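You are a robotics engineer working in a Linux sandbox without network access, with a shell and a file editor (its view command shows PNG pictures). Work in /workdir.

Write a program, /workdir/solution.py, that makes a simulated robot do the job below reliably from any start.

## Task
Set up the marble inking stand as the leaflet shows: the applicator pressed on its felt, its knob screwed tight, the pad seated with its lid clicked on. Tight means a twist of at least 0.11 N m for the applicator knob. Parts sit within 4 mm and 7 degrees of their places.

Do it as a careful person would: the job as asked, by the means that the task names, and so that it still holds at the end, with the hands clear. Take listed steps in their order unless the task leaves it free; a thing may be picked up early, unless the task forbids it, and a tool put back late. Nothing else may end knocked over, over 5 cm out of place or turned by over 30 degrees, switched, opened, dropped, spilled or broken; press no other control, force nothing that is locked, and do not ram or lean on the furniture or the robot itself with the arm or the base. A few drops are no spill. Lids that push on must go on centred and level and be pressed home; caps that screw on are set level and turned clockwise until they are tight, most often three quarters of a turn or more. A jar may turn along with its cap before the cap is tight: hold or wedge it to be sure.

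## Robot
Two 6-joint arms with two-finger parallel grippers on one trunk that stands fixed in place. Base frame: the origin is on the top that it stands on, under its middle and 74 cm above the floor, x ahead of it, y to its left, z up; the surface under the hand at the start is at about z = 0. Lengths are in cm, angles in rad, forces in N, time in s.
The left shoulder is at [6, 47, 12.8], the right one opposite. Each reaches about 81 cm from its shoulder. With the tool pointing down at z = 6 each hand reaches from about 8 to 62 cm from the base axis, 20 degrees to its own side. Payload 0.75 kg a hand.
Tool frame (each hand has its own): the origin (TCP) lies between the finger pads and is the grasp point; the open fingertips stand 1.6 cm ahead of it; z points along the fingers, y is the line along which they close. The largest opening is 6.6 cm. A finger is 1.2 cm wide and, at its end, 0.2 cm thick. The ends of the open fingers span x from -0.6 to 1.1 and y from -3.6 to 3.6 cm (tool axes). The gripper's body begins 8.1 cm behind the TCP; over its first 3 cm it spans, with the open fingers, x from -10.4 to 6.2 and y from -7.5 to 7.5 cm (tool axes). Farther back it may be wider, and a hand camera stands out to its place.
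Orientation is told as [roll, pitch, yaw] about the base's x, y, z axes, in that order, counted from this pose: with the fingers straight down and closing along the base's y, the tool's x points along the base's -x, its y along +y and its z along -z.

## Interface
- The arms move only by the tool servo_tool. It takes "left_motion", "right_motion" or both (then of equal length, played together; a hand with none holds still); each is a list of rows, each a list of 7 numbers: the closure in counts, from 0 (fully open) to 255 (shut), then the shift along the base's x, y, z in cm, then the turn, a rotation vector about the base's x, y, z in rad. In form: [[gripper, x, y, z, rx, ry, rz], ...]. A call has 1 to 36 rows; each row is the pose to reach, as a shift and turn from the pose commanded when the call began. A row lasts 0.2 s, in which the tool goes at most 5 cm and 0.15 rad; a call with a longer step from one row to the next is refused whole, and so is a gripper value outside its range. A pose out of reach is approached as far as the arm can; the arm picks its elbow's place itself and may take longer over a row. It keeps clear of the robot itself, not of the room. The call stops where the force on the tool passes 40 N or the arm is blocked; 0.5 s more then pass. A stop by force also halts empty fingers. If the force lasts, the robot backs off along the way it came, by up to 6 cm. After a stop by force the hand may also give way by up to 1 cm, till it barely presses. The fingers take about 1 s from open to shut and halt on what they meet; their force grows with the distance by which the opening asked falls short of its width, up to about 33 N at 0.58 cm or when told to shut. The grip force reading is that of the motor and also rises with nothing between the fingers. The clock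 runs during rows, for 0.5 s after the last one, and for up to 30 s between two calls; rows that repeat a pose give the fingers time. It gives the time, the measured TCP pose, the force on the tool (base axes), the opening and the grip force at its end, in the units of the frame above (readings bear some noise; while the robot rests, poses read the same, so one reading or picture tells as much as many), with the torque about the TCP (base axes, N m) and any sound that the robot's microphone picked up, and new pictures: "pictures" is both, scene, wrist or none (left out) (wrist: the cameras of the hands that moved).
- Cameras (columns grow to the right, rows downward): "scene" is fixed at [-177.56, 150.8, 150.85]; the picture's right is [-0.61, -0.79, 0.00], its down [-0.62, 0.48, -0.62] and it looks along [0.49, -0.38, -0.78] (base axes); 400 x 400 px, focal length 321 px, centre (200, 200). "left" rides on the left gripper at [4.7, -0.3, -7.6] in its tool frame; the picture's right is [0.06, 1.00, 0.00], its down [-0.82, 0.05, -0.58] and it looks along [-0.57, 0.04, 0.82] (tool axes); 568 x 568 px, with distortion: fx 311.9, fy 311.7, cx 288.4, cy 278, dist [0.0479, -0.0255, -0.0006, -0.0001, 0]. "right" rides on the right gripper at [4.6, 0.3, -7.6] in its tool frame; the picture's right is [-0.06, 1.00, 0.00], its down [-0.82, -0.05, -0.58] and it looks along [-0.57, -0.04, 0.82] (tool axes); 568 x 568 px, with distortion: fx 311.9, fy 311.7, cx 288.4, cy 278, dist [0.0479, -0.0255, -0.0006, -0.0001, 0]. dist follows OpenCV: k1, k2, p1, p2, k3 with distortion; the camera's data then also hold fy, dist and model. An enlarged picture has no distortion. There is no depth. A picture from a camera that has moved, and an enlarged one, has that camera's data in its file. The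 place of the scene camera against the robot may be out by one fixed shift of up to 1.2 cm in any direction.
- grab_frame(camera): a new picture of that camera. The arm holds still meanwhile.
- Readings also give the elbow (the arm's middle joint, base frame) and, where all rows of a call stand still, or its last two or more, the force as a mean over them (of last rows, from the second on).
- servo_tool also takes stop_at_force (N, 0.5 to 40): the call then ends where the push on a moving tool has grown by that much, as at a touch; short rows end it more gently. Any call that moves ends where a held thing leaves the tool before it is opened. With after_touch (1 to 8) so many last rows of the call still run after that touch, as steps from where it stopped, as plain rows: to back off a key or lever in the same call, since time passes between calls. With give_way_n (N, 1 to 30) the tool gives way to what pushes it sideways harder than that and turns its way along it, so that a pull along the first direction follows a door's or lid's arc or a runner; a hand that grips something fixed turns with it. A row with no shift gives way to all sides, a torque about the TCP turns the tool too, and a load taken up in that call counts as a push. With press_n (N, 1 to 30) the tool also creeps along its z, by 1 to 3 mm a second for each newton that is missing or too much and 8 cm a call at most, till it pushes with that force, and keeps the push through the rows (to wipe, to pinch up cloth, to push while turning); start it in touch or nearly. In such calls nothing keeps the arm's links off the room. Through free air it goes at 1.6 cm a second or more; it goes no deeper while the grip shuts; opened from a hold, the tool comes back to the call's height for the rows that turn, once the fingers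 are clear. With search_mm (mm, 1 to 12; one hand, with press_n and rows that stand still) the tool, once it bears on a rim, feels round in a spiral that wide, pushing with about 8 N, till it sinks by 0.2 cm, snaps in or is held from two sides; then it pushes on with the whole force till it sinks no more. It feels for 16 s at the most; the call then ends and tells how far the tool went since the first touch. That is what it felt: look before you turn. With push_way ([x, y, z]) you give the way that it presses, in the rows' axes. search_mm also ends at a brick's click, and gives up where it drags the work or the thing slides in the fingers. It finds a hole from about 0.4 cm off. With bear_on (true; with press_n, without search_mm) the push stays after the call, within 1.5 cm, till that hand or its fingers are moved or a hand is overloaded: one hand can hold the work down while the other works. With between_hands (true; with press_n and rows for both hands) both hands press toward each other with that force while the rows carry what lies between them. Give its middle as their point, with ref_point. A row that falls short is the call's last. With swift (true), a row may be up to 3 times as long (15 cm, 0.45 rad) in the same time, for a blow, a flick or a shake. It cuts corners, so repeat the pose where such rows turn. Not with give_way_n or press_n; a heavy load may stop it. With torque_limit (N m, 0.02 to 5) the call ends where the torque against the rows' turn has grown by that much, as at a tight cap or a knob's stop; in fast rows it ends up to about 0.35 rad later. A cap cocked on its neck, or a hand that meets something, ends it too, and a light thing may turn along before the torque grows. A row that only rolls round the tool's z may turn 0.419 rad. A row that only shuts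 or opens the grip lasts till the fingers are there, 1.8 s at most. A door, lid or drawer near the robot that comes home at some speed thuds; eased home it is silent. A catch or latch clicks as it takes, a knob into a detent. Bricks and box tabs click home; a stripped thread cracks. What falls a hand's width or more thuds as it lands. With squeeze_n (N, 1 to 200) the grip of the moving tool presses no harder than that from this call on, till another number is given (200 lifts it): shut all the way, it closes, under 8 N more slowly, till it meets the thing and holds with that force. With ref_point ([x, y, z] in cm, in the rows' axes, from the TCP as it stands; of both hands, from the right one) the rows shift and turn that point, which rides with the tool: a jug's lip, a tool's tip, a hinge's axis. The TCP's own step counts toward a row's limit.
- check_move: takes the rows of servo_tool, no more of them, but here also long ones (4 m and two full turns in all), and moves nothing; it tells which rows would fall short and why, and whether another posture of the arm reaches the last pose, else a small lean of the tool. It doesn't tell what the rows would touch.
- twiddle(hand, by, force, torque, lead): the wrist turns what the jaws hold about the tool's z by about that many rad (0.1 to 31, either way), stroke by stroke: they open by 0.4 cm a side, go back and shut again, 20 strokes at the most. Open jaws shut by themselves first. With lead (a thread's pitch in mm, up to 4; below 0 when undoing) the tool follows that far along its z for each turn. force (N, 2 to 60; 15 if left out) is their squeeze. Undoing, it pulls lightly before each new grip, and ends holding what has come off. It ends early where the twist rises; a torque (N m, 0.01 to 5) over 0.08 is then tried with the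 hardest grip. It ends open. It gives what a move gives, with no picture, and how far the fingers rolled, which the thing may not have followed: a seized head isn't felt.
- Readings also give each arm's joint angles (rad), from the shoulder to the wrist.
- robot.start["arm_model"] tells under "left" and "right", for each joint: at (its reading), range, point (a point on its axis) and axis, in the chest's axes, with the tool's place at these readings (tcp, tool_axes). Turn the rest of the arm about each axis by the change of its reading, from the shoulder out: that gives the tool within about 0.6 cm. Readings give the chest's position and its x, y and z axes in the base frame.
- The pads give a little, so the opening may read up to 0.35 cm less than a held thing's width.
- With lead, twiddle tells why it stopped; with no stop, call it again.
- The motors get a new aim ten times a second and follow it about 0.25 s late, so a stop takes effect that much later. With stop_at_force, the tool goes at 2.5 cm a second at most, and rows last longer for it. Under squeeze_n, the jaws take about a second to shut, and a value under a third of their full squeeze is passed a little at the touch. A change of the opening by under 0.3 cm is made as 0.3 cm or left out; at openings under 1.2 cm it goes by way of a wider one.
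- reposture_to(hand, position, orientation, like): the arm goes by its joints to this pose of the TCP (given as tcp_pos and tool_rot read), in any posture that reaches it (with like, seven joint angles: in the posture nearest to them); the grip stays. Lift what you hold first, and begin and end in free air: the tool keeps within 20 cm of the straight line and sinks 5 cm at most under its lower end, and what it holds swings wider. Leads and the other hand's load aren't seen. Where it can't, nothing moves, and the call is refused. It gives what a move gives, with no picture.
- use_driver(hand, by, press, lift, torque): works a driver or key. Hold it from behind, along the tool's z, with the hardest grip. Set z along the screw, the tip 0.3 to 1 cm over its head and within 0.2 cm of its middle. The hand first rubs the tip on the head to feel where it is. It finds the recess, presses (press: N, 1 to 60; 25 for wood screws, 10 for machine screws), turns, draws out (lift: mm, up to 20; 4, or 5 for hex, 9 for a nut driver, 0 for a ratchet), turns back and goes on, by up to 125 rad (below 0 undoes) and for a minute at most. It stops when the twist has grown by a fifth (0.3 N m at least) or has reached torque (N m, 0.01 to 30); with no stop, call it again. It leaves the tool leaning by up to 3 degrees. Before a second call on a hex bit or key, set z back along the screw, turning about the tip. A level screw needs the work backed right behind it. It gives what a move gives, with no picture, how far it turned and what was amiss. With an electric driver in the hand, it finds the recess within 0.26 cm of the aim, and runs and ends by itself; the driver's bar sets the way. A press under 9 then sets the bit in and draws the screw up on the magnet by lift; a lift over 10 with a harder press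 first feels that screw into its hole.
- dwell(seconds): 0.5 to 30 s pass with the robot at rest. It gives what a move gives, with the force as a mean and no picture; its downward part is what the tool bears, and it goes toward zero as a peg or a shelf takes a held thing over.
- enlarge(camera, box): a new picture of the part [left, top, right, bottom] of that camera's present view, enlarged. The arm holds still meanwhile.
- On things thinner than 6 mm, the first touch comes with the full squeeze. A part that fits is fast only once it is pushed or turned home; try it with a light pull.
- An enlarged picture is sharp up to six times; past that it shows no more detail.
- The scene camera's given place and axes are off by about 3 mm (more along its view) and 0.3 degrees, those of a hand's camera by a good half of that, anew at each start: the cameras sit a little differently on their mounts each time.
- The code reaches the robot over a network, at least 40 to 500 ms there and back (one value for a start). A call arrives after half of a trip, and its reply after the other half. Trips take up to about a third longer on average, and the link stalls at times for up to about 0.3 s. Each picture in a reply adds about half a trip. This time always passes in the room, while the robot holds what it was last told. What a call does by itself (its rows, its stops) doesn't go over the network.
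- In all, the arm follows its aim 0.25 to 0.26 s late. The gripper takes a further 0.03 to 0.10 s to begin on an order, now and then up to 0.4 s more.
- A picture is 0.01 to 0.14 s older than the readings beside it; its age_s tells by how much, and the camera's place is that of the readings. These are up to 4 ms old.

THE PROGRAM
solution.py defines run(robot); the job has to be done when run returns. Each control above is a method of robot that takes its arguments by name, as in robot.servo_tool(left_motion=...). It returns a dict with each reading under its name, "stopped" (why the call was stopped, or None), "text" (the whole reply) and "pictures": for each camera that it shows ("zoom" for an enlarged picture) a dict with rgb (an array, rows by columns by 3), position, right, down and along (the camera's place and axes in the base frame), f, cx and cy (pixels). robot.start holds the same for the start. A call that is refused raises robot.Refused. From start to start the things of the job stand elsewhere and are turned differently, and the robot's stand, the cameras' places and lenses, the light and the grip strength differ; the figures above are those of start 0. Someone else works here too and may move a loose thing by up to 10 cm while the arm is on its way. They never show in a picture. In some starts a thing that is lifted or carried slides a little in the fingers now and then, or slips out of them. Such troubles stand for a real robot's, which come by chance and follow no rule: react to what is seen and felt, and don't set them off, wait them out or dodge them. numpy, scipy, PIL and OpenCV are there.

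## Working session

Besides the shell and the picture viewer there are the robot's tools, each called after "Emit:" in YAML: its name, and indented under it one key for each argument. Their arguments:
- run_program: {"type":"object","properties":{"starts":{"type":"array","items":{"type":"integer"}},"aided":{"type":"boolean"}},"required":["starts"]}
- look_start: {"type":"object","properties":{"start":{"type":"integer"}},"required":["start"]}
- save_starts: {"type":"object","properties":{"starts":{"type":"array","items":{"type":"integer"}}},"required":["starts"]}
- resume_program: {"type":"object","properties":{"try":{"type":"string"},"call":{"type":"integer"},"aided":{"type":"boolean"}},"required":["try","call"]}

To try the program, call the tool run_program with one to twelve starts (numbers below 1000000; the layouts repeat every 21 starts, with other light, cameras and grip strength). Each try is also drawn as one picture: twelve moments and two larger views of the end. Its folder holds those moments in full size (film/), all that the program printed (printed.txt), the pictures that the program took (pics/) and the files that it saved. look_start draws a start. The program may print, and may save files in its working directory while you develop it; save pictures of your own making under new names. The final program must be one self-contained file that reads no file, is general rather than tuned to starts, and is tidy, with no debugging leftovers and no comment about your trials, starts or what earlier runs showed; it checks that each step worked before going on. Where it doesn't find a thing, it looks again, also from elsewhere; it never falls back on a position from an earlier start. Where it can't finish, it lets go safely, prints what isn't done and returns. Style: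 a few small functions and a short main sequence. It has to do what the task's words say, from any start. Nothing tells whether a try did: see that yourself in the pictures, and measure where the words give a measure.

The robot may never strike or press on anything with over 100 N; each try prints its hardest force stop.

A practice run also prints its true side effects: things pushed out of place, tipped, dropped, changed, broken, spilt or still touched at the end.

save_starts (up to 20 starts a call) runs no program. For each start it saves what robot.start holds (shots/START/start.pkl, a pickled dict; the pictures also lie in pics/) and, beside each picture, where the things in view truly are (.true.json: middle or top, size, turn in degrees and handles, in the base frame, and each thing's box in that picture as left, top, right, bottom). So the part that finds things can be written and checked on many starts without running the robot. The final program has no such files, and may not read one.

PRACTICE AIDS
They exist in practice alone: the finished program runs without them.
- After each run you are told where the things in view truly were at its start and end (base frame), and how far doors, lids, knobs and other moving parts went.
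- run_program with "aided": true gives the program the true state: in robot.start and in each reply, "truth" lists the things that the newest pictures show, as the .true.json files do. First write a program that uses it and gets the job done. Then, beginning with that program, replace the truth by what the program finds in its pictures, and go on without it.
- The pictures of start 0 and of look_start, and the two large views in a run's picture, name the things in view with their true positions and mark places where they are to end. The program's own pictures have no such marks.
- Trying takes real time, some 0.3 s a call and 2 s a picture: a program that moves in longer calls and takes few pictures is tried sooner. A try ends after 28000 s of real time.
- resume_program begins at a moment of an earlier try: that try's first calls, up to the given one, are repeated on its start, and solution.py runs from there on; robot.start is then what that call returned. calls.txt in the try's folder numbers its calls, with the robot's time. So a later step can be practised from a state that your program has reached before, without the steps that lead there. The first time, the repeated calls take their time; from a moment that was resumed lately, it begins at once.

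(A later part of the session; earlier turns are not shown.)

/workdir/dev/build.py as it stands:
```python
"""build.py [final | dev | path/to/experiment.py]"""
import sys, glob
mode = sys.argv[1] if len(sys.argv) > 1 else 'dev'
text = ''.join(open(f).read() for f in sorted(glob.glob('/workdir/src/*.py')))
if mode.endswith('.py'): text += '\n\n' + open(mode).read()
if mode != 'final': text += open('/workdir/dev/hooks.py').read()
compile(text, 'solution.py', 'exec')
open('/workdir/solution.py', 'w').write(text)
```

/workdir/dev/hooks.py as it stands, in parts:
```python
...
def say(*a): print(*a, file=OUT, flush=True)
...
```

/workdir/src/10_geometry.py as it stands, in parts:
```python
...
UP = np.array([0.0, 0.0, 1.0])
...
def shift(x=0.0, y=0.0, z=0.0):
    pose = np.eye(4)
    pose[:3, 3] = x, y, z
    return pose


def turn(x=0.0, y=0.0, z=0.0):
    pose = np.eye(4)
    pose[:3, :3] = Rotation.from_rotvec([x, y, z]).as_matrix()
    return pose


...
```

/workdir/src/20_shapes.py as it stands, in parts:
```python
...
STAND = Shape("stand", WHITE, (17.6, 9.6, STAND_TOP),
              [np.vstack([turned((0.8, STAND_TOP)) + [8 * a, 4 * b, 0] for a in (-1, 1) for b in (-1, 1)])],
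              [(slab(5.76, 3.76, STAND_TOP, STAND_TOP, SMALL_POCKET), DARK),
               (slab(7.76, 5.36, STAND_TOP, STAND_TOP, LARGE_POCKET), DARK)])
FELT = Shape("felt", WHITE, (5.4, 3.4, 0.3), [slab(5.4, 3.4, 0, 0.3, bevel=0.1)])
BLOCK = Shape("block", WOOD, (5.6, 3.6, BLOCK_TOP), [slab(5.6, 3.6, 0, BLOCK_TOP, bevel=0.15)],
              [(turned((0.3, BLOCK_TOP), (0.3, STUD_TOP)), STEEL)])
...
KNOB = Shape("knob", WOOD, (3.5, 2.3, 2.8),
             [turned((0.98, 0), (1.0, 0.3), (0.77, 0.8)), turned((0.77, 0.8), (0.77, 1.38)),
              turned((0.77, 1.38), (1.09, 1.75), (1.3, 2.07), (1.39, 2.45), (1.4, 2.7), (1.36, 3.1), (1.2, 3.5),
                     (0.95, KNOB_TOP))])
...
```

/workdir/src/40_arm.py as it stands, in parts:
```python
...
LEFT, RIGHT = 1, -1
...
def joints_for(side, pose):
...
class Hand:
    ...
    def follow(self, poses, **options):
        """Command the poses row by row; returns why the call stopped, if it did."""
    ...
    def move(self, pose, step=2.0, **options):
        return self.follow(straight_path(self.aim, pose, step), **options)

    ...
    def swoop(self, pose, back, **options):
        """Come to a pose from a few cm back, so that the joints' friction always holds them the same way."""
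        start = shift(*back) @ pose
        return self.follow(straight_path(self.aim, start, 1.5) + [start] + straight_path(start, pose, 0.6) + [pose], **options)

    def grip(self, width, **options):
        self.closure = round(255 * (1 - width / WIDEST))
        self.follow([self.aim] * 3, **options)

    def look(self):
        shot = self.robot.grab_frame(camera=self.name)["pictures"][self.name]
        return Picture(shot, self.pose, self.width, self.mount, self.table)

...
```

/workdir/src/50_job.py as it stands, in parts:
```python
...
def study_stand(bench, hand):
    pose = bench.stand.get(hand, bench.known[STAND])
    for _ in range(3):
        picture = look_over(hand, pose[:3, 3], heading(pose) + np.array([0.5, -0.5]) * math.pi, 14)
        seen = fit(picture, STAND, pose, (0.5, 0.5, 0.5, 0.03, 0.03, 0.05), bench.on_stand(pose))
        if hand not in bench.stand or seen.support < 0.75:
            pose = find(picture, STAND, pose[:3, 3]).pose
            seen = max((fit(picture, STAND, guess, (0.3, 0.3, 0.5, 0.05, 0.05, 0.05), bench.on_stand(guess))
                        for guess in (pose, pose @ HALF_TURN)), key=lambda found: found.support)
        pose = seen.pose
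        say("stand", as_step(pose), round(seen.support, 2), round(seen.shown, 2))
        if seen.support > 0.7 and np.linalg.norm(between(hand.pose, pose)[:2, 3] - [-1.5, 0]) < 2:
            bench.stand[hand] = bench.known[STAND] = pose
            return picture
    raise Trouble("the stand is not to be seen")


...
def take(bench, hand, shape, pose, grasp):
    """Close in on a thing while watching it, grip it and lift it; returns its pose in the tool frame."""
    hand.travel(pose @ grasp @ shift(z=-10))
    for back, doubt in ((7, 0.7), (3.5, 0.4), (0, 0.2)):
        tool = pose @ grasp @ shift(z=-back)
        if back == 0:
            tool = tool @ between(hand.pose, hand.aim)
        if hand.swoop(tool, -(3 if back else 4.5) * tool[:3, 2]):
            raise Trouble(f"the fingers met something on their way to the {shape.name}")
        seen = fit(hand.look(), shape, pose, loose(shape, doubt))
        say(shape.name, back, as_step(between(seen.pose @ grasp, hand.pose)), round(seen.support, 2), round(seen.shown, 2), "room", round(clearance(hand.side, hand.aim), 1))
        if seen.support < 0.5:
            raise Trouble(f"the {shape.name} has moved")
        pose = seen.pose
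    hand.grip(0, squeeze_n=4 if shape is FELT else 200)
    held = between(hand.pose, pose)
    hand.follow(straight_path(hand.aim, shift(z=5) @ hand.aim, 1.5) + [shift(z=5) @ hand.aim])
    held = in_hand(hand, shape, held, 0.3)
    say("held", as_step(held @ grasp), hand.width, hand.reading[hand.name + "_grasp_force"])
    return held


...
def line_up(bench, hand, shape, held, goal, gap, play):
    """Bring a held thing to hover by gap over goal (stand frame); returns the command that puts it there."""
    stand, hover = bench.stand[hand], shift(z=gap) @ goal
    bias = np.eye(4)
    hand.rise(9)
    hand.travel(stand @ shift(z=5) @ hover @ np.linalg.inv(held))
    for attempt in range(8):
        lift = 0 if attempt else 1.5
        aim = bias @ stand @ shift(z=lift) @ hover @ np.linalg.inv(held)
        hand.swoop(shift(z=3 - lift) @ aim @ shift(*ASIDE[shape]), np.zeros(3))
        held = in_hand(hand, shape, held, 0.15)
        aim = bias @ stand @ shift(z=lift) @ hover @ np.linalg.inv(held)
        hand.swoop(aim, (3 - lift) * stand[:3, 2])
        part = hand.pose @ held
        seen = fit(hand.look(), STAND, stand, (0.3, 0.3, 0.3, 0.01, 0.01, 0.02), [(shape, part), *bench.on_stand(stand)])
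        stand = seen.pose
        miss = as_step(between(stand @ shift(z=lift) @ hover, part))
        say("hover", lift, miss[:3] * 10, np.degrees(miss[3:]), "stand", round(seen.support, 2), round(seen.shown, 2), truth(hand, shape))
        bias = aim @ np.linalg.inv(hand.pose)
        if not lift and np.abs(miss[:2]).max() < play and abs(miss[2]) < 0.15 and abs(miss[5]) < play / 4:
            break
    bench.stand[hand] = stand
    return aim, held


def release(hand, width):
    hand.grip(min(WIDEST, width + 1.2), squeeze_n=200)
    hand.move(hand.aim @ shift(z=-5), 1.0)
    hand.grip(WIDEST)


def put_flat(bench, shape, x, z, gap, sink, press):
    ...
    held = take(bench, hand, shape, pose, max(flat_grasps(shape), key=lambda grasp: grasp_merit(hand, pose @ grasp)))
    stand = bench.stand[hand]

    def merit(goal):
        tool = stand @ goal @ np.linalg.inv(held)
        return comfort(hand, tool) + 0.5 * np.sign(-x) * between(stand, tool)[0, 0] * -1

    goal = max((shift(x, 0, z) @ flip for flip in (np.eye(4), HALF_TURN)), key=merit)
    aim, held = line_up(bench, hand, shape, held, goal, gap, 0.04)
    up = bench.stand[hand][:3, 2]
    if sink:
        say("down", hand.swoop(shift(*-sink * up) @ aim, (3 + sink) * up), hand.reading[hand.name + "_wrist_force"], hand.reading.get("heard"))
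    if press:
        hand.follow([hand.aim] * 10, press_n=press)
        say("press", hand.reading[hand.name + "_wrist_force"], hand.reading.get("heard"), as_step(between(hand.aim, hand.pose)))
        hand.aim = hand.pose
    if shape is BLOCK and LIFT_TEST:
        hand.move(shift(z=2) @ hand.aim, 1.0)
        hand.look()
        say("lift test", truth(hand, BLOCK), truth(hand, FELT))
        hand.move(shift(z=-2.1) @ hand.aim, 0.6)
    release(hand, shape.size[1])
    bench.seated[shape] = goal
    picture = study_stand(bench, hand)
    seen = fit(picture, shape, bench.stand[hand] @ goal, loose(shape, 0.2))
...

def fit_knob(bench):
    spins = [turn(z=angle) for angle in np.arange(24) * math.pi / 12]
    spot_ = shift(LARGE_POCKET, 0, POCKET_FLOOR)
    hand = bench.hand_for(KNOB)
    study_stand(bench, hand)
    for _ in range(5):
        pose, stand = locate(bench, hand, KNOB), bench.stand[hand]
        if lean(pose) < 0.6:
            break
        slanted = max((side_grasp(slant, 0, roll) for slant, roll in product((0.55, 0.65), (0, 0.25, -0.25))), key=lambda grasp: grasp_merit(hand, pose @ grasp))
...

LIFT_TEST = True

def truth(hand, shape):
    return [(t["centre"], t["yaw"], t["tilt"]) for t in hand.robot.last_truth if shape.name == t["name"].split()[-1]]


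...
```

```bash
cd /workdir; grep -v "in hand" runs/014_start5/out.txt | cut -c1-230
```

```text
stand [21.75 -3.07 -0.03  0.08  0.08  2.77] 0.86 0.93
pad far [  5.6  -16.02   0.19  -0.02  -0.17  -1.07] 0.93 1.0 lean 9 room 2.7
pad 7 [ 0.06 -0.24 -7.17  0.   -0.04 -0.01] 0.95 1.0 room 6.0
pad 3.5 [-0.06 -0.47 -3.97 -0.05 -0.04 -0.01] 0.89 1.0 room 6.2
pad 0 [-0.22 -0.02  0.18  0.   -0.   -0.  ] 0.86 1.0 room 6.0
held [ 0.24 -0.01 -0.16 -0.   -0.    0.  ] 5.12 24.9
hover 1.5 [ 0.88 -6.32 -1.1 ] [-1.51 -1.15 -0.05] stand 0.88 0.42 [([18.7, -1.1, 5.7], -22.0, 1)]
hover 0 [ 0.73 -0.45  1.21] [-0.78  0.44 -0.09] stand 0.86 0.48 [([18.9, -0.6, 4.4], -22.0, 1)]
3 0.6 seen [ 1.22 -0.3  15.43] [-0.84  0.37  0.11] read [ 1.07 -0.28 15.32] 0.87 [([18.9, -0.7, 4.3], -22.0, 1)]
3 0.6 seen [ 1.06  0.39 16.45] [-1.02  0.46 -0.14] read [ 0.93  0.13 16.54] 0.86 [([18.9, -0.6, 4.4], -22.0, 1)]
3 0.6 seen [ 1.1   0.18 16.64] [-0.93  0.37  0.12] read [ 0.91 -0.1  16.73] 0.86 [([18.9, -0.6, 4.5], -22.0, 1)]
3 0.6 seen [ 1.24  0.43 15.85] [-0.87  0.34  0.1 ] read [ 1.15  0.05 15.74] 0.87 [([18.9, -0.6, 4.4], -22.0, 1)]
   +0.5 down seen [ 0.95 -0.12 11.14] [-1.03  0.43 -0.01] read [ 0.91 -0.14 10.82] 0.89 [([18.9, -0.6, 3.9], -22.0, 1)]
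5 0.6 seen [ 0.86 -1.09 15.86] [-1.    0.48  0.02] read [ 0.87 -1.28 15.88] 0.86 [([18.9, -0.7, 4.4], -22.0, 1)]
5 0.6 seen [ 0.85 -0.37 15.79] [-1.08  0.37 -0.02] read [ 0.83 -0.57 15.7 ] 0.89 [([18.9, -0.6, 4.4], -22.0, 1)]
5 0.6 seen [ 0.94 -0.11 15.07] [-0.92  0.37  0.01] read [ 0.98 -0.34 15.02] 0.86 [([18.9, -0.6, 4.3], -22.0, 1)]
5 0.6 seen [ 0.94 -0.37 16.22] [-0.97  0.41  0.01] read [ 0.98 -0.48 16.12] 0.89 [([18.9, -0.6, 4.4], -22.0, 1)]
   +0.5 down seen [ 0.37 -0.11 10.76] [-0.97  0.4   0.03] read [ 0.38 -0.13 10.6 ] 0.83 [([18.8, -0.6, 3.9], -22.0, 1)]
5 1.2 seen [ 0.05  0.3  15.93] [-0.91  0.31  0.18] read [ 0.08  0.04 15.5 ] 0.88 [([18.8, -0.6, 4.3], -22.0, 1)]
5 1.2 seen [ 0.51 -0.22 16.46] [-1.    0.41  0.1 ] read [ 0.45 -0.5  16.  ] 0.88 [([18.8, -0.6, 4.4], -22.0, 1)]
5 1.2 seen [ 0.57  0.58 16.97] [-0.82  0.46  0.  ] read [ 0.33  0.56 16.94] 0.91 [([18.8, -0.5, 4.5], -22.0, 1)]
5 1.2 seen [ 0.79  0.29 15.74] [-0.93  0.4   0.12] read [ 0.75  0.19 15.53] 0.85 [([18.9, -0.6, 4.3], -22.0, 1)]
   +0.5 down seen [ 0.6   0.61 12.38] [-0.88  0.35 -0.  ] read [ 0.72  0.53 12.04] 0.88 [([18.9, -0.6, 4.0], -22.0, 1)]
5 0.3 seen [ 0.61 -0.24 15.35] [-0.84  0.32  0.03] read [ 0.51 -0.49 15.2 ] 0.86 [([18.8, -0.6, 4.3], -22.0, 1)]
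5 0.3 seen [ 0.61 -0.4  16.23] [-0.98  0.37 -0.06] read [ 0.63 -0.62 16.09] 0.91 [([18.8, -0.6, 4.4], -22.0, 1)]
5 0.3 seen [ 0.54 -0.55 16.22] [-0.94  0.33 -0.02] read [ 0.61 -0.84 15.98] 0.88 [([18.8, -0.6, 4.4], -22.0, 1)]
5 0.3 seen [ 0.6   0.67 16.73] [-0.88  0.41 -0.06] read [ 0.58  0.54 16.74] 0.91 [([18.9, -0.5, 4.5], -22.0, 1)]
   +0.5 down seen [ 0.19 -0.11 10.48] [-1.07  0.37  0.05] read [ 0.51 -0.2  10.4 ] 0.87 [([18.8, -0.6, 3.8], -22.0, 1)]
landed (0.2, 0) seen [ 2.76 -0.04  4.87] [-0.98  0.4  -0.  ] read [3.16 0.18 5.  ] 0.9 [([19.1, -0.7, 3.3], -22.0, 1)]
['t: 162.1', 'the right tool went since the first touch: [-0.11, -0.3, -0.1]'] [3.5, 15.2, 7.5]
searched seen [ 3.04 -1.56  4.18] [ 0.42  1.02 -0.67] read [ 3.1  -2.36  3.83] 0.87 [([18.9, -1.0, 3.2], -22.0, 2)]
hover 1.5 [ 0.74  8.95 -0.07] [-0.28 -0.14 -3.39] stand 0.91 0.46 [([18.9, -0.6, 5.7], -23.0, 1)]
hover 0 [-0.28 -1.09 -0.57] [-0.36  0.3   0.17] stand 0.89 0.49 [([18.5, -1.5, 4.2], -19.0, 1)]
hover 0 [ 0.99 -0.93  0.39] [-0.32 -0.02 -0.01] stand 0.91 0.49 [([18.6, -1.6, 4.2], -19.0, 1)]
landed (0, 0.2) seen [0.43 1.45 5.08] [-0.35 -0.03  0.09] read [0.73 1.52 5.43] 0.9 [([18.6, -1.4, 3.3], -19.0, 1)]
['t: 203.7', 'the right tool went since the first touch: [-0.07, -0.31, -0.04]'] [-1.6, -10.4, 10.3]
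searched seen [0.69 1.52 4.59] [ 0.48  0.38 -0.78] read [ 0.99 -1.22  5.01] 0.93 [([18.6, -1.7, 3.2], -19.0, 2)]
hover 1.5 [-1.23  3.1   0.45] [-0.19 -0.07 -0.77] stand 0.91 0.47 [([18.5, -1.4, 5.8], -19.0, 1)]
hover 0 [ 0.39 -0.18 -0.48] [-0.03  0.28  0.17] stand 0.9 0.49 [([18.5, -1.8, 4.2], -18.0, 2)]
landed (-0.2, -0.2) seen [-1.4  -2.67  5.45] [ 0.12  0.28 -0.  ] read [-0.88 -2.16  5.22] 0.92 [([18.3, -1.9, 3.3], -18.0, 2)]
['t: 240.9', 'the right tool went since the first touch: [0.16, 0.03, -0.12]'] [-5.5, -9.6, 9.9]
searched seen [ 0.04 -1.01  4.23] [-0.4   0.45 -0.77] read [ 0.28 -1.34  4.11] 0.91 [([18.4, -1.9, 3.2], -19.0, 1)]
hover 1.5 [0.95 1.16 0.74] [ 0.06 -0.14 -0.  ] stand 0.91 0.46 [([18.6, -1.7, 5.8], -18.0, 1)]
hover 0 [-0.32 -0.24 -1.04] [-0.02  0.11 -0.24] stand 0.91 0.49 [([18.4, -1.8, 4.1], -18.0, 1)]
landed (0, 0) seen [-0.12 -1.3   4.62] [-0.01  0.09 -0.2 ] read [ 0.19 -0.92  4.76] 0.91 [([18.4, -1.9, 3.2], -18.0, 1)]
['t: 278.1', 'the right tool went since the first touch: [-0.23, -0.73, 0.11]'] [0.7, 5.1, 12.1]
searched seen [ 0.25 -8.95  5.72] [ 1.15  0.31 -0.88] read [-0.01 -7.82  5.53] 0.9 [([18.2, -2.6, 3.3], -19.0, 2)]
hover 1.5 [ 0.85 -0.63 -1.51] [-0.14  0.13  0.34] stand 0.89 0.47 [([18.5, -1.8, 5.6], -18.0, 1)]
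hover 0 [ 0.15 -0.05  1.14] [0.07 0.   0.32] stand 0.92 0.49 [([18.4, -1.8, 4.3], -18.0, 1)]
```

```bash
cd /workdir
python3 - <<'E'
s=open('src/50_job.py').read()
s=s.replace("    fit_knob(bench)\n",'''    for _ in range(3):
        try:
            fit_knob(bench)
            break
        except Trouble as trouble:
            say("TROUBLE", trouble)
''').replace("LIFT_TEST = True","LIFT_TEST = False").replace("        hand.aim = hand.pose\n    if shape is BLOCK","    if shape is BLOCK")
s=s.replace("hand.move(hand.aim @ shift(z=-5), 1.0)","hand.move(hand.aim @ shift(z=-7), 1.0)").replace("shift(z=5) @ hand.aim, 1.5) + [shift(z=5) @ hand.aim]","shift(z=6) @ hand.aim, 1.5) + [shift(z=6) @ hand.aim]")
s=s.replace("abs(miss[2]) < 0.15 and abs(miss[5]) < play / 4","abs(miss[2]) < 0.25 and (abs(miss[5]) < play / 4 or shape is KNOB)").replace("goal, gap, 0.04)","goal, gap, 0.08 if shape is FELT else 0.05)")
open('src/50_job.py','w').write(s)
E
python3 dev/build.py dev
```

```text
(no output)
```

Emit:
run_program:
  starts: [3]
  aided: true

```text
start 3: the program ran to its end; ended at 365 s after 158 calls; force stops 0; side effects: stand knob is still touched; picture: runs/015_start3/film.png
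truly, at the start (base frame, cm): marble inking stand middle [20.2, -1.3, 1.1], turned -129.0 degrees; applicator block middle [28.4, 22.3, 2.0], turned 107.0 degrees; small solvent pad middle [12.3, -17.7, 2.0], turned -74.0 degrees; applicator parts board middle [16.6, 26.9, 0.8], turned -73.0 degrees; craft foil roll middle [68.0, -53.0, 7.5], turned 90.0 degrees; solvent pad board middle [15.7, -27.6, 0.4], turned -116.0 degrees; inking leaflet middle [46.9, -7.8, 13.3], turned -103.0 degrees
truly, at the end (base frame, cm): marble inking stand middle [20.2, -1.3, 1.1], turned -129.0 degrees; applicator block middle [23.1, 2.4, 3.2], turned 52.0 degrees; small solvent pad middle [12.3, -17.7, 2.0], turned -74.0 degrees; applicator knob middle [23.1, 2.4, 6.3], turned 88.0 degrees; solvent pad lid middle [22.8, -31.9, 1.5], turned 122.0 degrees; solvent pad board middle [15.7, -27.6, 0.4], turned -116.0 degrees; inking leaflet middle [46.9, -7.8, 13.3], turned -103.0 degrees; applicator parts board middle [16.6, 26.9, 0.8], turned -73.0 degrees
```

```bash
cd /workdir; sed -n '/knob far/,$p' runs/015_start3/out.txt | cut -c1-200; python3 dev/show.py 015_start3 | tr -d "'" | tail -c 600
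```

```text
knob far [18.72 35.38  2.29  1.89  0.46 -2.01] 0.69 1.0 lean 86 room 7.1
knob 7 [-0.37  0.5  -6.8   0.03 -0.02 -0.04] 0.0 1.0 room 2.6
TROUBLE the knob has moved
stand [19.73 -2.    0.01 -0.01 -0.02 -2.27] 0.92 0.58
knob far [12.9  32.01  1.61  1.39  0.73 -1.79] 0.7 1.0 lean 75 room 6.6
knob far [12.76 31.82  1.94  1.63  0.85 -1.65] 0.81 1.0 lean 89 room 6.6
knob 7 [-2.76  0.02 -6.19  0.01  0.29 -0.  ] 0.9 1.0 room 7.1
knob 3.5 [ 0.03 -0.22 -3.15  0.02 -0.09 -0.01] 0.62 1.0 room 7.0
knob 0 [-0.1   0.07  0.04 -0.01  0.    0.01] 0.56 1.0 room 6.8
  in hand [ 0.12  0.09 -0.12 -0.01  0.03 -0.  ] 0.7 0.73
held [ 0.    0.06  0.04  0.01  0.02 -0.02] 2.67 23.7
  in hand [ 0.02 -0.02  0.06  0.   -0.    0.  ] 0.66 0.72
set down [-1.36 -0.38 -0.31 -0.01  0.05  0.03] 1.0 0.35 room 2.1
set down [ 0.17 -0.06 -0.01 -0.   -0.   -0.01] 1.0 0.34 room 2.0
down [ 0.   -0.04 -0.01  0.   -0.    0.  ] [0.9, 0.9, 4.4] [([17.9, -3.9, 3.3], 178.0, 2)]
knob far [17.44 -4.37  1.91  0.05  0.04  2.09] 0.89 1.0 lean 3 room 4.8
knob 7 [ 0.4   0.14 -5.84  0.01 -0.04  0.  ] 0.86 1.0 room 7.3
knob 3.5 [-0.1  -0.29 -3.3  -0.01  0.05  0.  ] 0.76 1.0 room 7.6
knob 0 [ 0.03 -0.03 -0.12 -0.   -0.03 -0.  ] 0.87 1.0 room 7.4
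  in hand [-0.01  0.   -0.02 -0.02 -0.    0.  ] 0.96 0.63
held [-0.17  0.01 -0.06  0.01  0.05  0.  ] 2.61 24.4
  in hand [-0.05 -0.    0.01  0.01 -0.    0.  ] 0.87 0.63
hover 1.5 [ -0.4    2.49 -15.42] [ 0.11 -1.78  0.55] stand 0.97 0.47 [([23.0, 2.1, 7.0], 88.0, 2)]
  in hand [ 0.03  0.08  0.02  0.02 -0.02  0.  ] 0.79 0.63
hover 0 [0.17 0.87 6.87] [ 0.42  0.57 -0.6 ] stand 0.98 0.38 [([23.0, 2.4, 7.7], 87.0, 1)]
  in hand [ 0.01 -0.01  0.02 -0.    0.01  0.  ] 0.8 0.64
hover 0 [-0.95 -0.35  0.41] [-0.23  0.24  0.09] stand 0.96 0.38 [([23.2, 2.4, 7.0], 88.0, 1)]
  in hand [-0.   -0.    0.01  0.01 -0.   -0.  ] 0.79 0.63
hover 0 [ 0.82  1.   -0.53] [ 0.12 -0.05  0.16] stand 0.96 0.39 [([23.0, 2.4, 6.9], 88.0, 1)]
  in hand [-0.   -0.02  0.02  0.    0.01 -0.  ] 0.82 0.63
hover 0 [-0.67 -0.36 -0.54] [-0.09 -0.4  -0.12] stand 0.96 0.39 [([23.1, 2.4, 6.9], 87.0, 1)]
  in hand [ 0.01  0.02  0.01  0.01 -0.   -0.  ] 0.9 0.64
hover 0 [-0.37 -0.23  0.51] [0.09 0.23 0.36] stand 0.95 0.39 [([23.1, 2.4, 7.0], 88.0, 2)]
down None [0.7, -1.4, 2.3] None
[([23.1, 2.4, 6.3], 88.0, 1)] [([23.1, 2.4, 3.3], 52.0, 1)]
 (9, ), (11, ), (14, st), (16, fe), (19, fe), (21, fe), (23, fe), (26, fe), (30, fe), (32, st), (34, fe), (36, st), (38, fe), (40, st), (46, stfe), (48, st), (50, bl), (53, bl), (55, bl), (57, bl), (60, bl), (64, bl), (66, st), (68, bl), (70, st), (78, stbl), (80, st), (82, kn), (85, kn), (89, st), (91, kn), (93, kn), (96, kn), (98, kn), (100, kn), (103, kn), (107, kn), (109, st), (111, st), (113, ), (121, kn), (124, kn), (126, kn), (128, kn), (131, kn), (134, kn), (136, st), (138, kn), (140, st), (142, kn), (144, st), (146, kn), (148, st), (150, kn), (152, st), (154, kn), (156, st), (158, )]
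```

```bash
cd /workdir; python3 dev/show.py 015_start3 96 100 103 109 111 113 121 156 158
```

```text
(no output)
```

View /tmp/m.png

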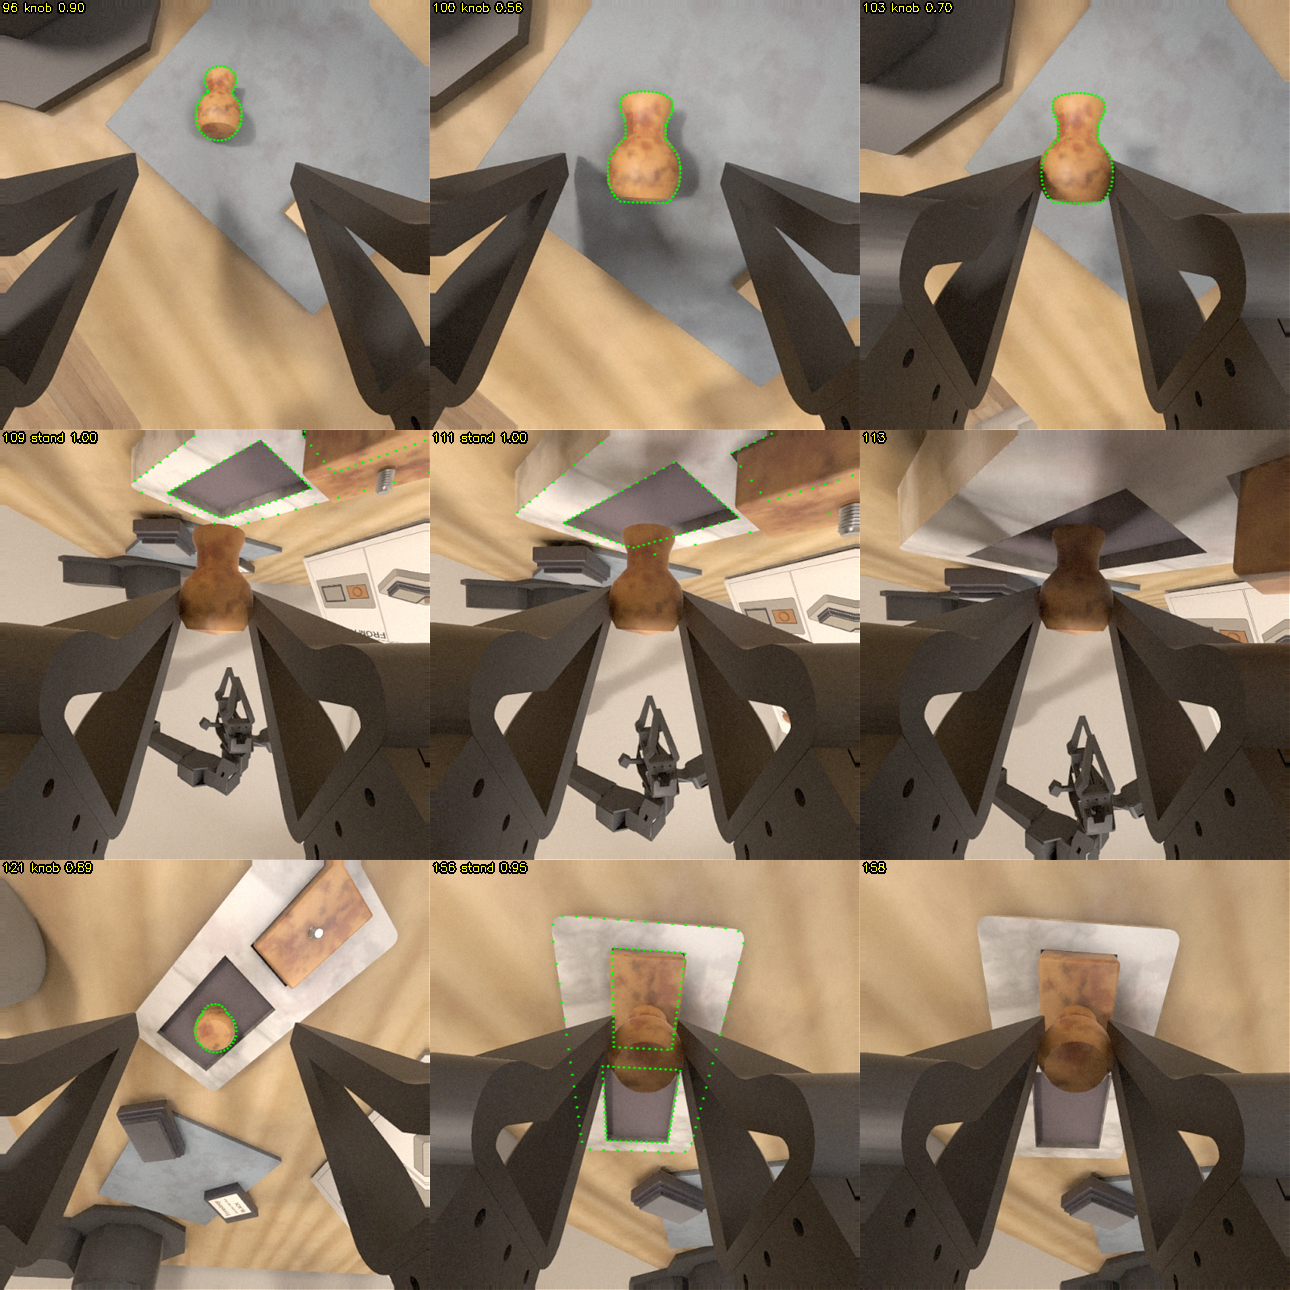

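```bash
cd /workdir
cat > /tmp/x3.py <<'E'
def rep(hand,tag):
    r=hand.reading; hand.look()
    say(tag,'z',r['left_tcp_pos'],'q7',r['left_joint angles'][6],'F',r['left_wrist_force'],'M',r['left_moment'],'w',hand.width,r.get('heard'),r['stopped'],truth(hand,KNOB),truth(hand,BLOCK),truth(hand,STAND))
def run(robot):
    hand=Hand(robot,LEFT); hand.closure=255
    say(robot.start.get("left joints allow a turn about the tool's z of"))
    hand.move(shift(z=-0.3)@hand.aim); rep(hand,'down')
    for k in range(6):
        hand.follow([hand.aim@turn(z=0.2*j) for j in (1,2,3)],torque_limit=0.15); rep(hand,k)
    for k in range(3):
        hand.reading=robot.twiddle(hand='left',by=6.3,force=20,torque=0.14,lead=1.0)
        say([l for l in hand.reading['text'].split('\n') if not l.startswith(('left_','right','chest'))]); rep(hand,'tw')
        if 'twist' in hand.reading['text'] : break
E
python3 dev/build.py /tmp/x3.py
```

```text
(no output)
```

Emit:
resume_program:
  try: "015_start3"
  call: 158
  aided: true

```text
start 3: the program ran to its end; ended at 448 s after 20 calls; force stops 0; side effects: none; picture: runs/016_start3/film.png
truly, at the start (base frame, cm): marble inking stand middle [20.2, -1.3, 1.1], turned -129.0 degrees; applicator block middle [28.4, 22.3, 2.0], turned 107.0 degrees; small solvent pad middle [12.3, -17.7, 2.0], turned -74.0 degrees; applicator parts board middle [16.6, 26.9, 0.8], turned -73.0 degrees; craft foil roll middle [68.0, -53.0, 7.5], turned 90.0 degrees; solvent pad board middle [15.7, -27.6, 0.4], turned -116.0 degrees; inking leaflet middle [46.9, -7.8, 13.3], turned -103.0 degrees
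truly, at the end (base frame, cm): marble inking stand middle [20.2, -1.3, 1.1], turned -129.0 degrees; white blending felt middle [22.9, 2.4, 1.6], turned -129.0 degrees; applicator block middle [23.0, 2.4, 3.2], turned 51.0 degrees; small solvent pad middle [12.3, -17.7, 2.0], turned -74.0 degrees; applicator knob middle [23.0, 2.4, 6.2], turned 173.0 degrees; solvent pad lid middle [22.8, -31.9, 1.5], turned 122.0 degrees; solvent pad board middle [15.7, -27.6, 0.4], turned -116.0 degrees; inking leaflet middle [46.9, -7.8, 13.3], turned -103.0 degrees; applicator parts board middle [16.6, 26.9, 0.8], turned -73.0 degrees
```

```bash
cd /workdir; cat runs/016*/out.txt | cut -c1-420
```

```text
None
down z [22.81, 2.11, 7.28] q7 -1.047 F [-0.1, 0.5, 6.9] M [0.16, 0.19, 0.01] w 2.61 None None [([23.1, 2.4, 6.3], 88.0, 1)] [([23.1, 2.3, 3.2], 51.0, 1)] [([20.2, -1.3, 1.1], -129.0, 0)]
0 z [22.85, 2.07, 7.23] q7 -1.646 F [-0.2, 1.4, 4.7] M [-0.01, -0.01, 0.01] w 2.61 None None [([23.1, 2.4, 6.3], 54.0, 1)] [([23.1, 2.3, 3.2], 50.0, 1)] [([20.2, -1.3, 1.1], -129.0, 0)]
1 z [22.83, 2.02, 7.21] q7 -2.248 F [-0.3, 2.4, 4.4] M [0.0, 0.0, 0.01] w 2.61 None None [([23.0, 2.4, 6.3], 19.0, 0)] [([23.1, 2.4, 3.2], 50.0, 0)] [([20.2, -1.3, 1.1], -129.0, 0)]
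2 z [22.79, 2.02, 7.2] q7 -2.854 F [0.7, 0.2, 4.8] M [0.07, 0.01, 0.0] w 2.61 None None [([23.0, 2.4, 6.2], -15.0, 0)] [([23.0, 2.4, 3.2], 50.0, 0)] [([20.2, -1.3, 1.1], -129.0, 0)]
3 z [22.77, 2.03, 7.2] q7 -3.056 F [-1.2, 4.3, 3.7] M [-0.25, 0.09, 0.03] w 2.61 None None [([23.0, 2.4, 6.3], -27.0, 1)] [([23.0, 2.4, 3.2], 51.0, 0)] [([20.2, -1.3, 1.1], -129.0, 0)]
4 z [22.75, 2.03, 7.2] q7 -3.056 F [0.3, 1.1, 5.6] M [0.01, 0.21, 0.07] w 2.61 None None [([23.0, 2.4, 6.3], -27.0, 1)] [([23.0, 2.4, 3.2], 51.0, 1)] [([20.2, -1.3, 1.1], -129.0, 0)]
5 z [22.76, 2.02, 7.19] q7 -3.058 F [0.1, 0.0, 7.2] M [-0.01, 0.24, 0.05] w 2.61 None None [([23.0, 2.4, 6.2], -27.0, 1)] [([23.0, 2.4, 3.2], 51.0, 0)] [([20.2, -1.3, 1.1], -129.0, 0)]
['t: 440.2', 'fingers rolled: 2.793', 'strokes: 2', 'stopped: the grip shut on nothing']
tw z [23.9, 1.86, 9.86] q7 0.55 F [1.0, 1.8, 1.2] M [-0.11, 0.05, 0.02] w 0.0 None the grip shut on nothing [([23.0, 2.4, 6.2], 173.0, 0)] [([23.0, 2.4, 3.2], 51.0, 0)] [([20.2, -1.3, 1.1], -129.0, 0)]
['t: 443.4', 'fingers rolled: 0.0', 'strokes: 0', 'stopped: the jaws are shut, and hold nothing']
tw z [23.46, 1.57, 9.81] q7 0.553 F [0.5, 0.9, -0.6] M [-0.11, -0.05, -0.05] w 0.0 None the jaws are shut, and hold nothing [([23.0, 2.4, 6.2], 173.0, 0)] [([23.0, 2.4, 3.2], 51.0, 0)] [([20.2, -1.3, 1.1], -129.0, 0)]
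['t: 446.6', 'fingers rolled: 0.0', 'strokes: 0', 'stopped: the jaws are shut, and hold nothing']
tw z [23.45, 1.57, 9.81] q7 0.553 F [-0.6, 1.2, -0.4] M [-0.1, -0.04, 0.0] w 0.0 None the jaws are shut, and hold nothing [([23.0, 2.4, 6.2], 173.0, 0)] [([23.0, 2.4, 3.2], 51.0, 0)] [([20.2, -1.3, 1.1], -129.0, 0)]
```

```bash
cd /workdir; cat > /tmp/x3.py <<'E'
def rep(hand,tag):
    r=hand.reading; hand.look()
    say(tag,'z',r['left_tcp_pos'],'q7',r['left_joint angles'][6],'F',r['left_wrist_force'],'M',r['left_moment'],'w',hand.width,r.get('heard'),r['stopped'],truth(hand,KNOB),truth(hand,BLOCK),truth(hand,STAND))
def roll(hand,to,step,**kw):
    d=to-joints_for(hand.side,hand.aim)[5]; n=math.ceil(abs(d)/step)
    return hand.follow([hand.aim@turn(z=d*j/n) for j in range(1,n+1)],**kw)
def run(robot):
    hand=Hand(robot,LEFT); hand.closure=255
    hand.move(shift(z=-0.3)@hand.aim); rep(hand,'down')
    for k in range(12):
        s=roll(hand,2.6,0.2,torque_limit=0.16); rep(hand,k)
        if s: say(hand.reading['text'][-500:]); break
        hand.grip(4.2); roll(hand,-0.6,0.4); hand.move(shift(z=-0.05)@hand.aim); hand.grip(0)
    for k in range(6):
        hand.follow([hand.aim@turn(z=0.04)]*3); rep(hand,'more')
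        if abs(hand.reading['left_moment'][2])>0.3: break
    hand.grip(5); rep(hand,'open')
E
python3 dev/build.py /tmp/x3.py
```

```text
(no output)
```

Emit:
resume_program:
  try: "015_start3"
  call: 158
  aided: true

```text
start 3: the program ran to its end; ended at 535 s after 88 calls; force stops 0; side effects: none; picture: runs/017_start3/film.png
truly, at the start (base frame, cm): marble inking stand middle [20.2, -1.3, 1.1], turned -129.0 degrees; applicator block middle [28.4, 22.3, 2.0], turned 107.0 degrees; small solvent pad middle [12.3, -17.7, 2.0], turned -74.0 degrees; applicator parts board middle [16.6, 26.9, 0.8], turned -73.0 degrees; craft foil roll middle [68.0, -53.0, 7.5], turned 90.0 degrees; solvent pad board middle [15.7, -27.6, 0.4], turned -116.0 degrees; inking leaflet middle [46.9, -7.8, 13.3], turned -103.0 degrees
truly, at the end (base frame, cm): marble inking stand middle [20.1, -1.2, 1.1], turned -128.0 degrees; white blending felt middle [23.0, 2.7, 1.6], turned -130.0 degrees; applicator block middle [23.0, 2.5, 3.2], turned 50.0 degrees; small solvent pad middle [12.3, -17.7, 2.0], turned -74.0 degrees; applicator knob middle [23.0, 2.5, 5.7], turned 137.0 degrees; solvent pad lid middle [22.8, -31.9, 1.5], turned 122.0 degrees; solvent pad board middle [15.7, -27.6, 0.4], turned -116.0 degrees; inking leaflet middle [46.9, -7.8, 13.3], turned -103.0 degrees; applicator parts board middle [16.6, 26.9, 0.8], turned -73.0 degrees
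```

```bash
cd /workdir; cat runs/017*/out.txt | cut -c1-420
```

```text
down z [22.81, 2.11, 7.26] q7 -1.047 F [0.6, -0.2, 7.4] M [0.18, 0.22, 0.02] w 2.61 None None [([23.1, 2.4, 6.3], 88.0, 1)] [([23.1, 2.3, 3.2], 51.0, 1)] [([20.2, -1.3, 1.1], -129.0, 0)]
0 z [22.83, 2.09, 7.18] q7 -2.604 F [-1.2, 3.9, 4.2] M [-0.27, -0.03, 0.04] w 2.61 None None [([23.0, 2.4, 6.3], -1.0, 0)] [([23.1, 2.5, 3.2], 52.0, 0)] [([20.2, -1.3, 1.1], -129.0, 0)]
1 z [22.73, 2.15, 6.53] q7 -2.602 F [-0.5, 2.2, 0.1] M [-0.2, -0.14, 0.04] w 2.31 None None [([23.0, 2.6, 6.3], 177.0, 1)] [([23.0, 2.6, 3.3], 52.0, 1)] [([20.1, -1.2, 1.1], -128.0, 0)]
2 z [22.73, 2.19, 6.45] q7 -2.604 F [-0.1, 1.8, -0.6] M [-0.18, -0.13, 0.03] w 2.34 None None [([23.0, 2.5, 6.2], -5.0, 1)] [([23.0, 2.6, 3.3], 52.0, 1)] [([20.1, -1.2, 1.1], -128.0, 0)]
3 z [22.64, 2.1, 6.49] q7 -2.609 F [-2.1, 3.0, -0.1] M [-0.3, -0.13, 0.02] w 2.34 None None [([22.9, 2.5, 6.3], 172.0, 3)] [([23.0, 2.6, 3.4], 52.0, 3)] [([20.1, -1.2, 1.1], -128.0, 0)]
4 z [22.67, 2.14, 6.49] q7 -2.601 F [-0.7, 2.8, 0.8] M [-0.31, -0.06, -0.02] w 2.37 None None [([22.9, 2.5, 6.2], -10.0, 2)] [([23.0, 2.6, 3.4], 52.0, 2)] [([20.1, -1.2, 1.1], -128.0, 0)]
5 z [22.74, 2.11, 6.35] q7 -2.608 F [-0.4, 1.4, 0.3] M [-0.2, -0.18, -0.01] w 2.34 None None [([22.9, 2.5, 6.1], 168.0, 2)] [([23.0, 2.6, 3.3], 52.0, 2)] [([20.1, -1.2, 1.1], -128.0, 0)]
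6 z [22.71, 2.08, 6.32] q7 -2.602 F [-1.6, 2.2, -0.3] M [-0.27, -0.06, 0.03] w 2.37 None None [([22.9, 2.5, 6.1], -15.0, 2)] [([23.0, 2.6, 3.3], 52.0, 2)] [([20.1, -1.2, 1.1], -128.0, 0)]
7 z [22.7, 2.12, 6.41] q7 -2.601 F [-0.8, 2.0, -0.5] M [-0.33, -0.07, 0.06] w 2.4 None None [([23.0, 2.5, 6.1], 163.0, 2)] [([23.0, 2.6, 3.3], 52.0, 2)] [([20.1, -1.2, 1.1], -128.0, 0)]
8 z [22.71, 2.08, 6.28] q7 -2.597 F [-1.1, 1.9, -0.6] M [-0.32, -0.04, 0.04] w 2.4 None None [([23.0, 2.5, 6.0], -20.0, 3)] [([23.0, 2.6, 3.3], 52.0, 2)] [([20.1, -1.2, 1.1], -128.0, 0)]
9 z [22.66, 2.12, 6.15] q7 -2.602 F [-1.0, 0.9, 0.9] M [-0.18, -0.18, 0.01] w 2.37 None None [([22.9, 2.5, 5.9], 157.0, 2)] [([23.0, 2.6, 3.3], 52.0, 2)] [([20.1, -1.2, 1.1], -128.0, 0)]
10 z [22.69, 2.12, 6.17] q7 -2.604 F [0.8, -1.0, 0.2] M [-0.07, -0.06, 0.02] w 2.37 None None [([23.0, 2.5, 5.9], -27.0, 3)] [([23.0, 2.6, 3.3], 52.0, 2)] [([20.1, -1.2, 1.1], -128.0, 0)]
11 z [22.67, 2.1, 6.15] q7 -2.606 F [-1.4, 3.1, 0.0] M [-0.28, -0.02, 0.01] w 2.4 None None [([23.0, 2.4, 5.8], 150.0, 2)] [([23.0, 2.5, 3.3], 51.0, 2)] [([20.1, -1.2, 1.1], -128.0, 0)]
more z [22.71, 2.35, 5.97] q7 0.569 F [0.0, 2.2, 0.3] M [0.12, 0.01, 0.02] w 2.37 None None [([23.1, 2.6, 5.7], 148.0, 1)] [([23.0, 2.6, 3.2], 51.0, 1)] [([20.1, -1.2, 1.1], -128.0, 0)]
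more z [22.72, 2.33, 5.96] q7 0.531 F [0.3, 0.6, 0.8] M [0.12, -0.01, 0.08] w 2.37 None None [([23.1, 2.6, 5.7], 146.0, 1)] [([23.1, 2.6, 3.2], 50.0, 1)] [([20.1, -1.2, 1.1], -128.0, 0)]
more z [22.73, 2.33, 5.96] q7 0.49 F [0.1, -0.5, 1.0] M [0.15, 0.0, 0.02] w 2.37 None None [([23.1, 2.6, 5.7], 144.0, 1)] [([23.1, 2.6, 3.2], 50.0, 1)] [([20.1, -1.2, 1.1], -128.0, 0)]
more z [22.73, 2.32, 5.96] q7 0.449 F [0.6, -1.1, 0.4] M [0.11, -0.02, 0.01] w 2.37 None None [([23.1, 2.6, 5.7], 142.0, 1)] [([23.1, 2.5, 3.2], 50.0, 1)] [([20.1, -1.2, 1.1], -128.0, 0)]
more z [22.74, 2.32, 5.96] q7 0.41 F [-0.2, -0.6, 0.9] M [0.04, -0.03, 0.04] w 2.37 None None [([23.1, 2.6, 5.7], 140.0, 1)] [([23.1, 2.5, 3.2], 50.0, 1)] [([20.1, -1.2, 1.1], -128.0, 0)]
more z [22.75, 2.31, 5.96] q7 0.368 F [0.8, -0.7, 1.3] M [0.12, -0.02, 0.02] w 2.37 None None [([23.1, 2.6, 5.7], 137.0, 1)] [([23.1, 2.5, 3.2], 50.0, 1)] [([20.1, -1.2, 1.1], -128.0, 0)]
open z [22.74, 2.31, 5.95] q7 0.367 F [-0.3, 0.1, 0.4] M [0.04, -0.02, -0.01] w 4.95 None None [([23.0, 2.5, 5.7], 137.0, 0)] [([23.0, 2.5, 3.2], 50.0, 0)] [([20.1, -1.2, 1.1], -128.0, 0)]
```

```bash
cd /workdir; tail -3 runs/017_start3/calls.txt; cat > /tmp/x3.py <<'E'
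def rep(hand,tag,look=True):
    r=hand.reading
    if look: hand.look()
    say(tag,'z',r['left_tcp_pos'],'q7',r['left_joint angles'][6],'aim',round(joints_for(1,hand.aim)[5],3),'F',r['left_wrist_force'],'M',r['left_moment'],'w',hand.width,r.get('heard'),r['stopped'],*((truth(hand,KNOB),truth(hand,BLOCK),truth(hand,STAND)) if look else ()))
def roll(hand,to,step,**kw):
    d=to-joints_for(hand.side,hand.aim)[5]; n=math.ceil(abs(d)/step)
    return hand.follow([hand.aim@turn(z=d*j/n) for j in range(1,n+1)],**kw)
def run(robot):
    hand=Hand(robot,LEFT); hand.closure=64
    hand.swoop(shift(z=0.65)@hand.aim,3*UP); hand.grip(0); rep(hand,'start')
    done=False
    for k in range(8):
        for j in range(8):
            hand.follow([hand.aim@turn(z=0.13*i) for i in (1,2,3)]); rep(hand,(k,j),j==7)
            if hand.reading['left_moment'][2]>0.12: done=True; break
        if done: break
        hand.grip(4.2); roll(hand,-0.6,0.4); hand.move(shift(z=-0.05)@hand.aim); hand.grip(0)
    for k in range(4):
        rep(hand,'more')
        if abs(hand.reading['left_moment'][2])>0.3: break
        hand.follow([hand.aim@turn(z=0.08)]*3); 
    hand.grip(5); rep(hand,'open')
E
python3 dev/build.py /tmp/x3.py
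```

```text
244 532.1 s grab_frame
245 534.4 s servo_tool
246 534.9 s grab_frame
```

Emit:
resume_program:
  try: "017_start3"
  call: 246
  aided: true

```text
start 3: the program ran to its end; ended at 556 s after 15 calls; force stops 0; side effects: none; picture: runs/018_start3/film.png
truly, at the start (base frame, cm): marble inking stand middle [20.2, -1.3, 1.1], turned -129.0 degrees; applicator block middle [28.4, 22.3, 2.0], turned 107.0 degrees; small solvent pad middle [12.3, -17.7, 2.0], turned -74.0 degrees; applicator parts board middle [16.6, 26.9, 0.8], turned -73.0 degrees; craft foil roll middle [68.0, -53.0, 7.5], turned 90.0 degrees; solvent pad board middle [15.7, -27.6, 0.4], turned -116.0 degrees; inking leaflet middle [46.9, -7.8, 13.3], turned -103.0 degrees
truly, at the end (base frame, cm): marble inking stand middle [20.1, -1.2, 1.1], turned -128.0 degrees; white blending felt middle [23.0, 2.7, 1.6], turned -130.0 degrees; applicator block middle [23.1, 2.5, 3.2], turned 50.0 degrees; small solvent pad middle [12.3, -17.7, 2.0], turned -74.0 degrees; applicator knob middle [23.1, 2.5, 5.7], turned 86.0 degrees; solvent pad lid middle [22.8, -31.9, 1.5], turned 122.0 degrees; solvent pad board middle [15.7, -27.6, 0.4], turned -116.0 degrees; inking leaflet middle [46.9, -7.8, 13.3], turned -103.0 degrees; applicator parts board middle [16.6, 26.9, 0.8], turned -73.0 degrees
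```

```bash
cd /workdir; cat runs/018*/out.txt | cut -c1-420 | sed 's/None//g' | awk 'NR<3 || /\[\(/ || NR>1000 {print; next} {last[NR]=$0} END{}' ; tail -12 runs/018*/out.txt | cut -c1-130
```

```text
start z [22.77, 2.2, 7.03] q7 0.368 aim -0.367 F [-0.4, -1.5, 4.3] M [0.14, 0.06, 0.03] w 2.67   [([23.1, 2.5, 5.7], 138.0, 0)] [([23.1, 2.5, 3.2], 50.0, 0)] [([20.1, -1.2, 1.1], -128.0, 0)]
(0, 0) z [22.77, 2.19, 7.02] q7 -0.021 aim 0.023 F [-0.3, 1.5, 3.1] M [0.13, -0.16, 0.01] w 2.67  
more z [22.77, 2.19, 7.02] q7 -0.4 aim 0.413 F [-1.7, 3.8, 1.8] M [-0.08, -0.18, 0.17] w 2.67   [([23.1, 2.5, 5.7], 94.0, 1)] [([23.1, 2.5, 3.2], 50.0, 1)] [([20.1, -1.2, 1.1], -128.0, 0)]
more z [22.79, 2.18, 7.02] q7 -0.483 aim 0.493 F [-0.3, 0.5, 3.3] M [0.1, -0.1, 0.25] w 2.67   [([23.1, 2.5, 5.7], 90.0, 1)] [([23.1, 2.5, 3.2], 50.0, 1)] [([20.1, -1.2, 1.1], -128.0, 0)]
more z [22.79, 2.16, 7.01] q7 -0.567 aim 0.573 F [-0.8, 2.2, 2.2] M [-0.09, -0.18, 0.18] w 2.67   [([23.1, 2.5, 5.7], 86.0, 1)] [([23.1, 2.5, 3.2], 50.0, 1)] [([20.1, -1.2, 1.1], -128.0, 0)]
more z [22.79, 2.22, 7.01] q7 -0.634 aim 0.653 F [-2.4, 2.8, 2.5] M [-0.11, -0.17, 0.27] w 2.67   [([23.1, 2.5, 5.7], 85.0, 0)] [([23.1, 2.5, 3.2], 49.0, 0)] [([20.1, -1.2, 1.1], -128.0, 0)]
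open z [22.8, 2.19, 6.96] q7 -0.742 aim 0.733 F [1.0, -0.4, 1.6] M [0.16, 0.1, 0.01] w 4.95   [([23.1, 2.5, 5.7], 86.0, 0)] [([23.1, 2.5, 3.2], 50.0, 0)] [([20.1, -1.2, 1.1], -128.0, 0)]
start z [22.77, 2.2, 7.03] q7 0.368 aim -0.367 F [-0.4, -1.5, 4.3] M [0.14, 0.06, 0.03] w 2.67 None None [([23.1, 2.5, 5.7], 138.0
(0, 0) z [22.77, 2.19, 7.02] q7 -0.021 aim 0.023 F [-0.3, 1.5, 3.1] M [0.13, -0.16, 0.01] w 2.67 None None
(0, 1) z [22.77, 2.19, 7.02] q7 -0.4 aim 0.413 F [-1.7, 3.8, 1.8] M [-0.08, -0.18, 0.17] w 2.67 None None
more z [22.77, 2.19, 7.02] q7 -0.4 aim 0.413 F [-1.7, 3.8, 1.8] M [-0.08, -0.18, 0.17] w 2.67 None None [([23.1, 2.5, 5.7], 94.0, 
more z [22.79, 2.18, 7.02] q7 -0.483 aim 0.493 F [-0.3, 0.5, 3.3] M [0.1, -0.1, 0.25] w 2.67 None None [([23.1, 2.5, 5.7], 90.0, 1
more z [22.79, 2.16, 7.01] q7 -0.567 aim 0.573 F [-0.8, 2.2, 2.2] M [-0.09, -0.18, 0.18] w 2.67 None None [([23.1, 2.5, 5.7], 86.0
more z [22.79, 2.22, 7.01] q7 -0.634 aim 0.653 F [-2.4, 2.8, 2.5] M [-0.11, -0.17, 0.27] w 2.67 None None [([23.1, 2.5, 5.7], 85.0
open z [22.8, 2.19, 6.96] q7 -0.742 aim 0.733 F [1.0, -0.4, 1.6] M [0.16, 0.1, 0.01] w 4.95 None None [([23.1, 2.5, 5.7], 86.0, 0)
```

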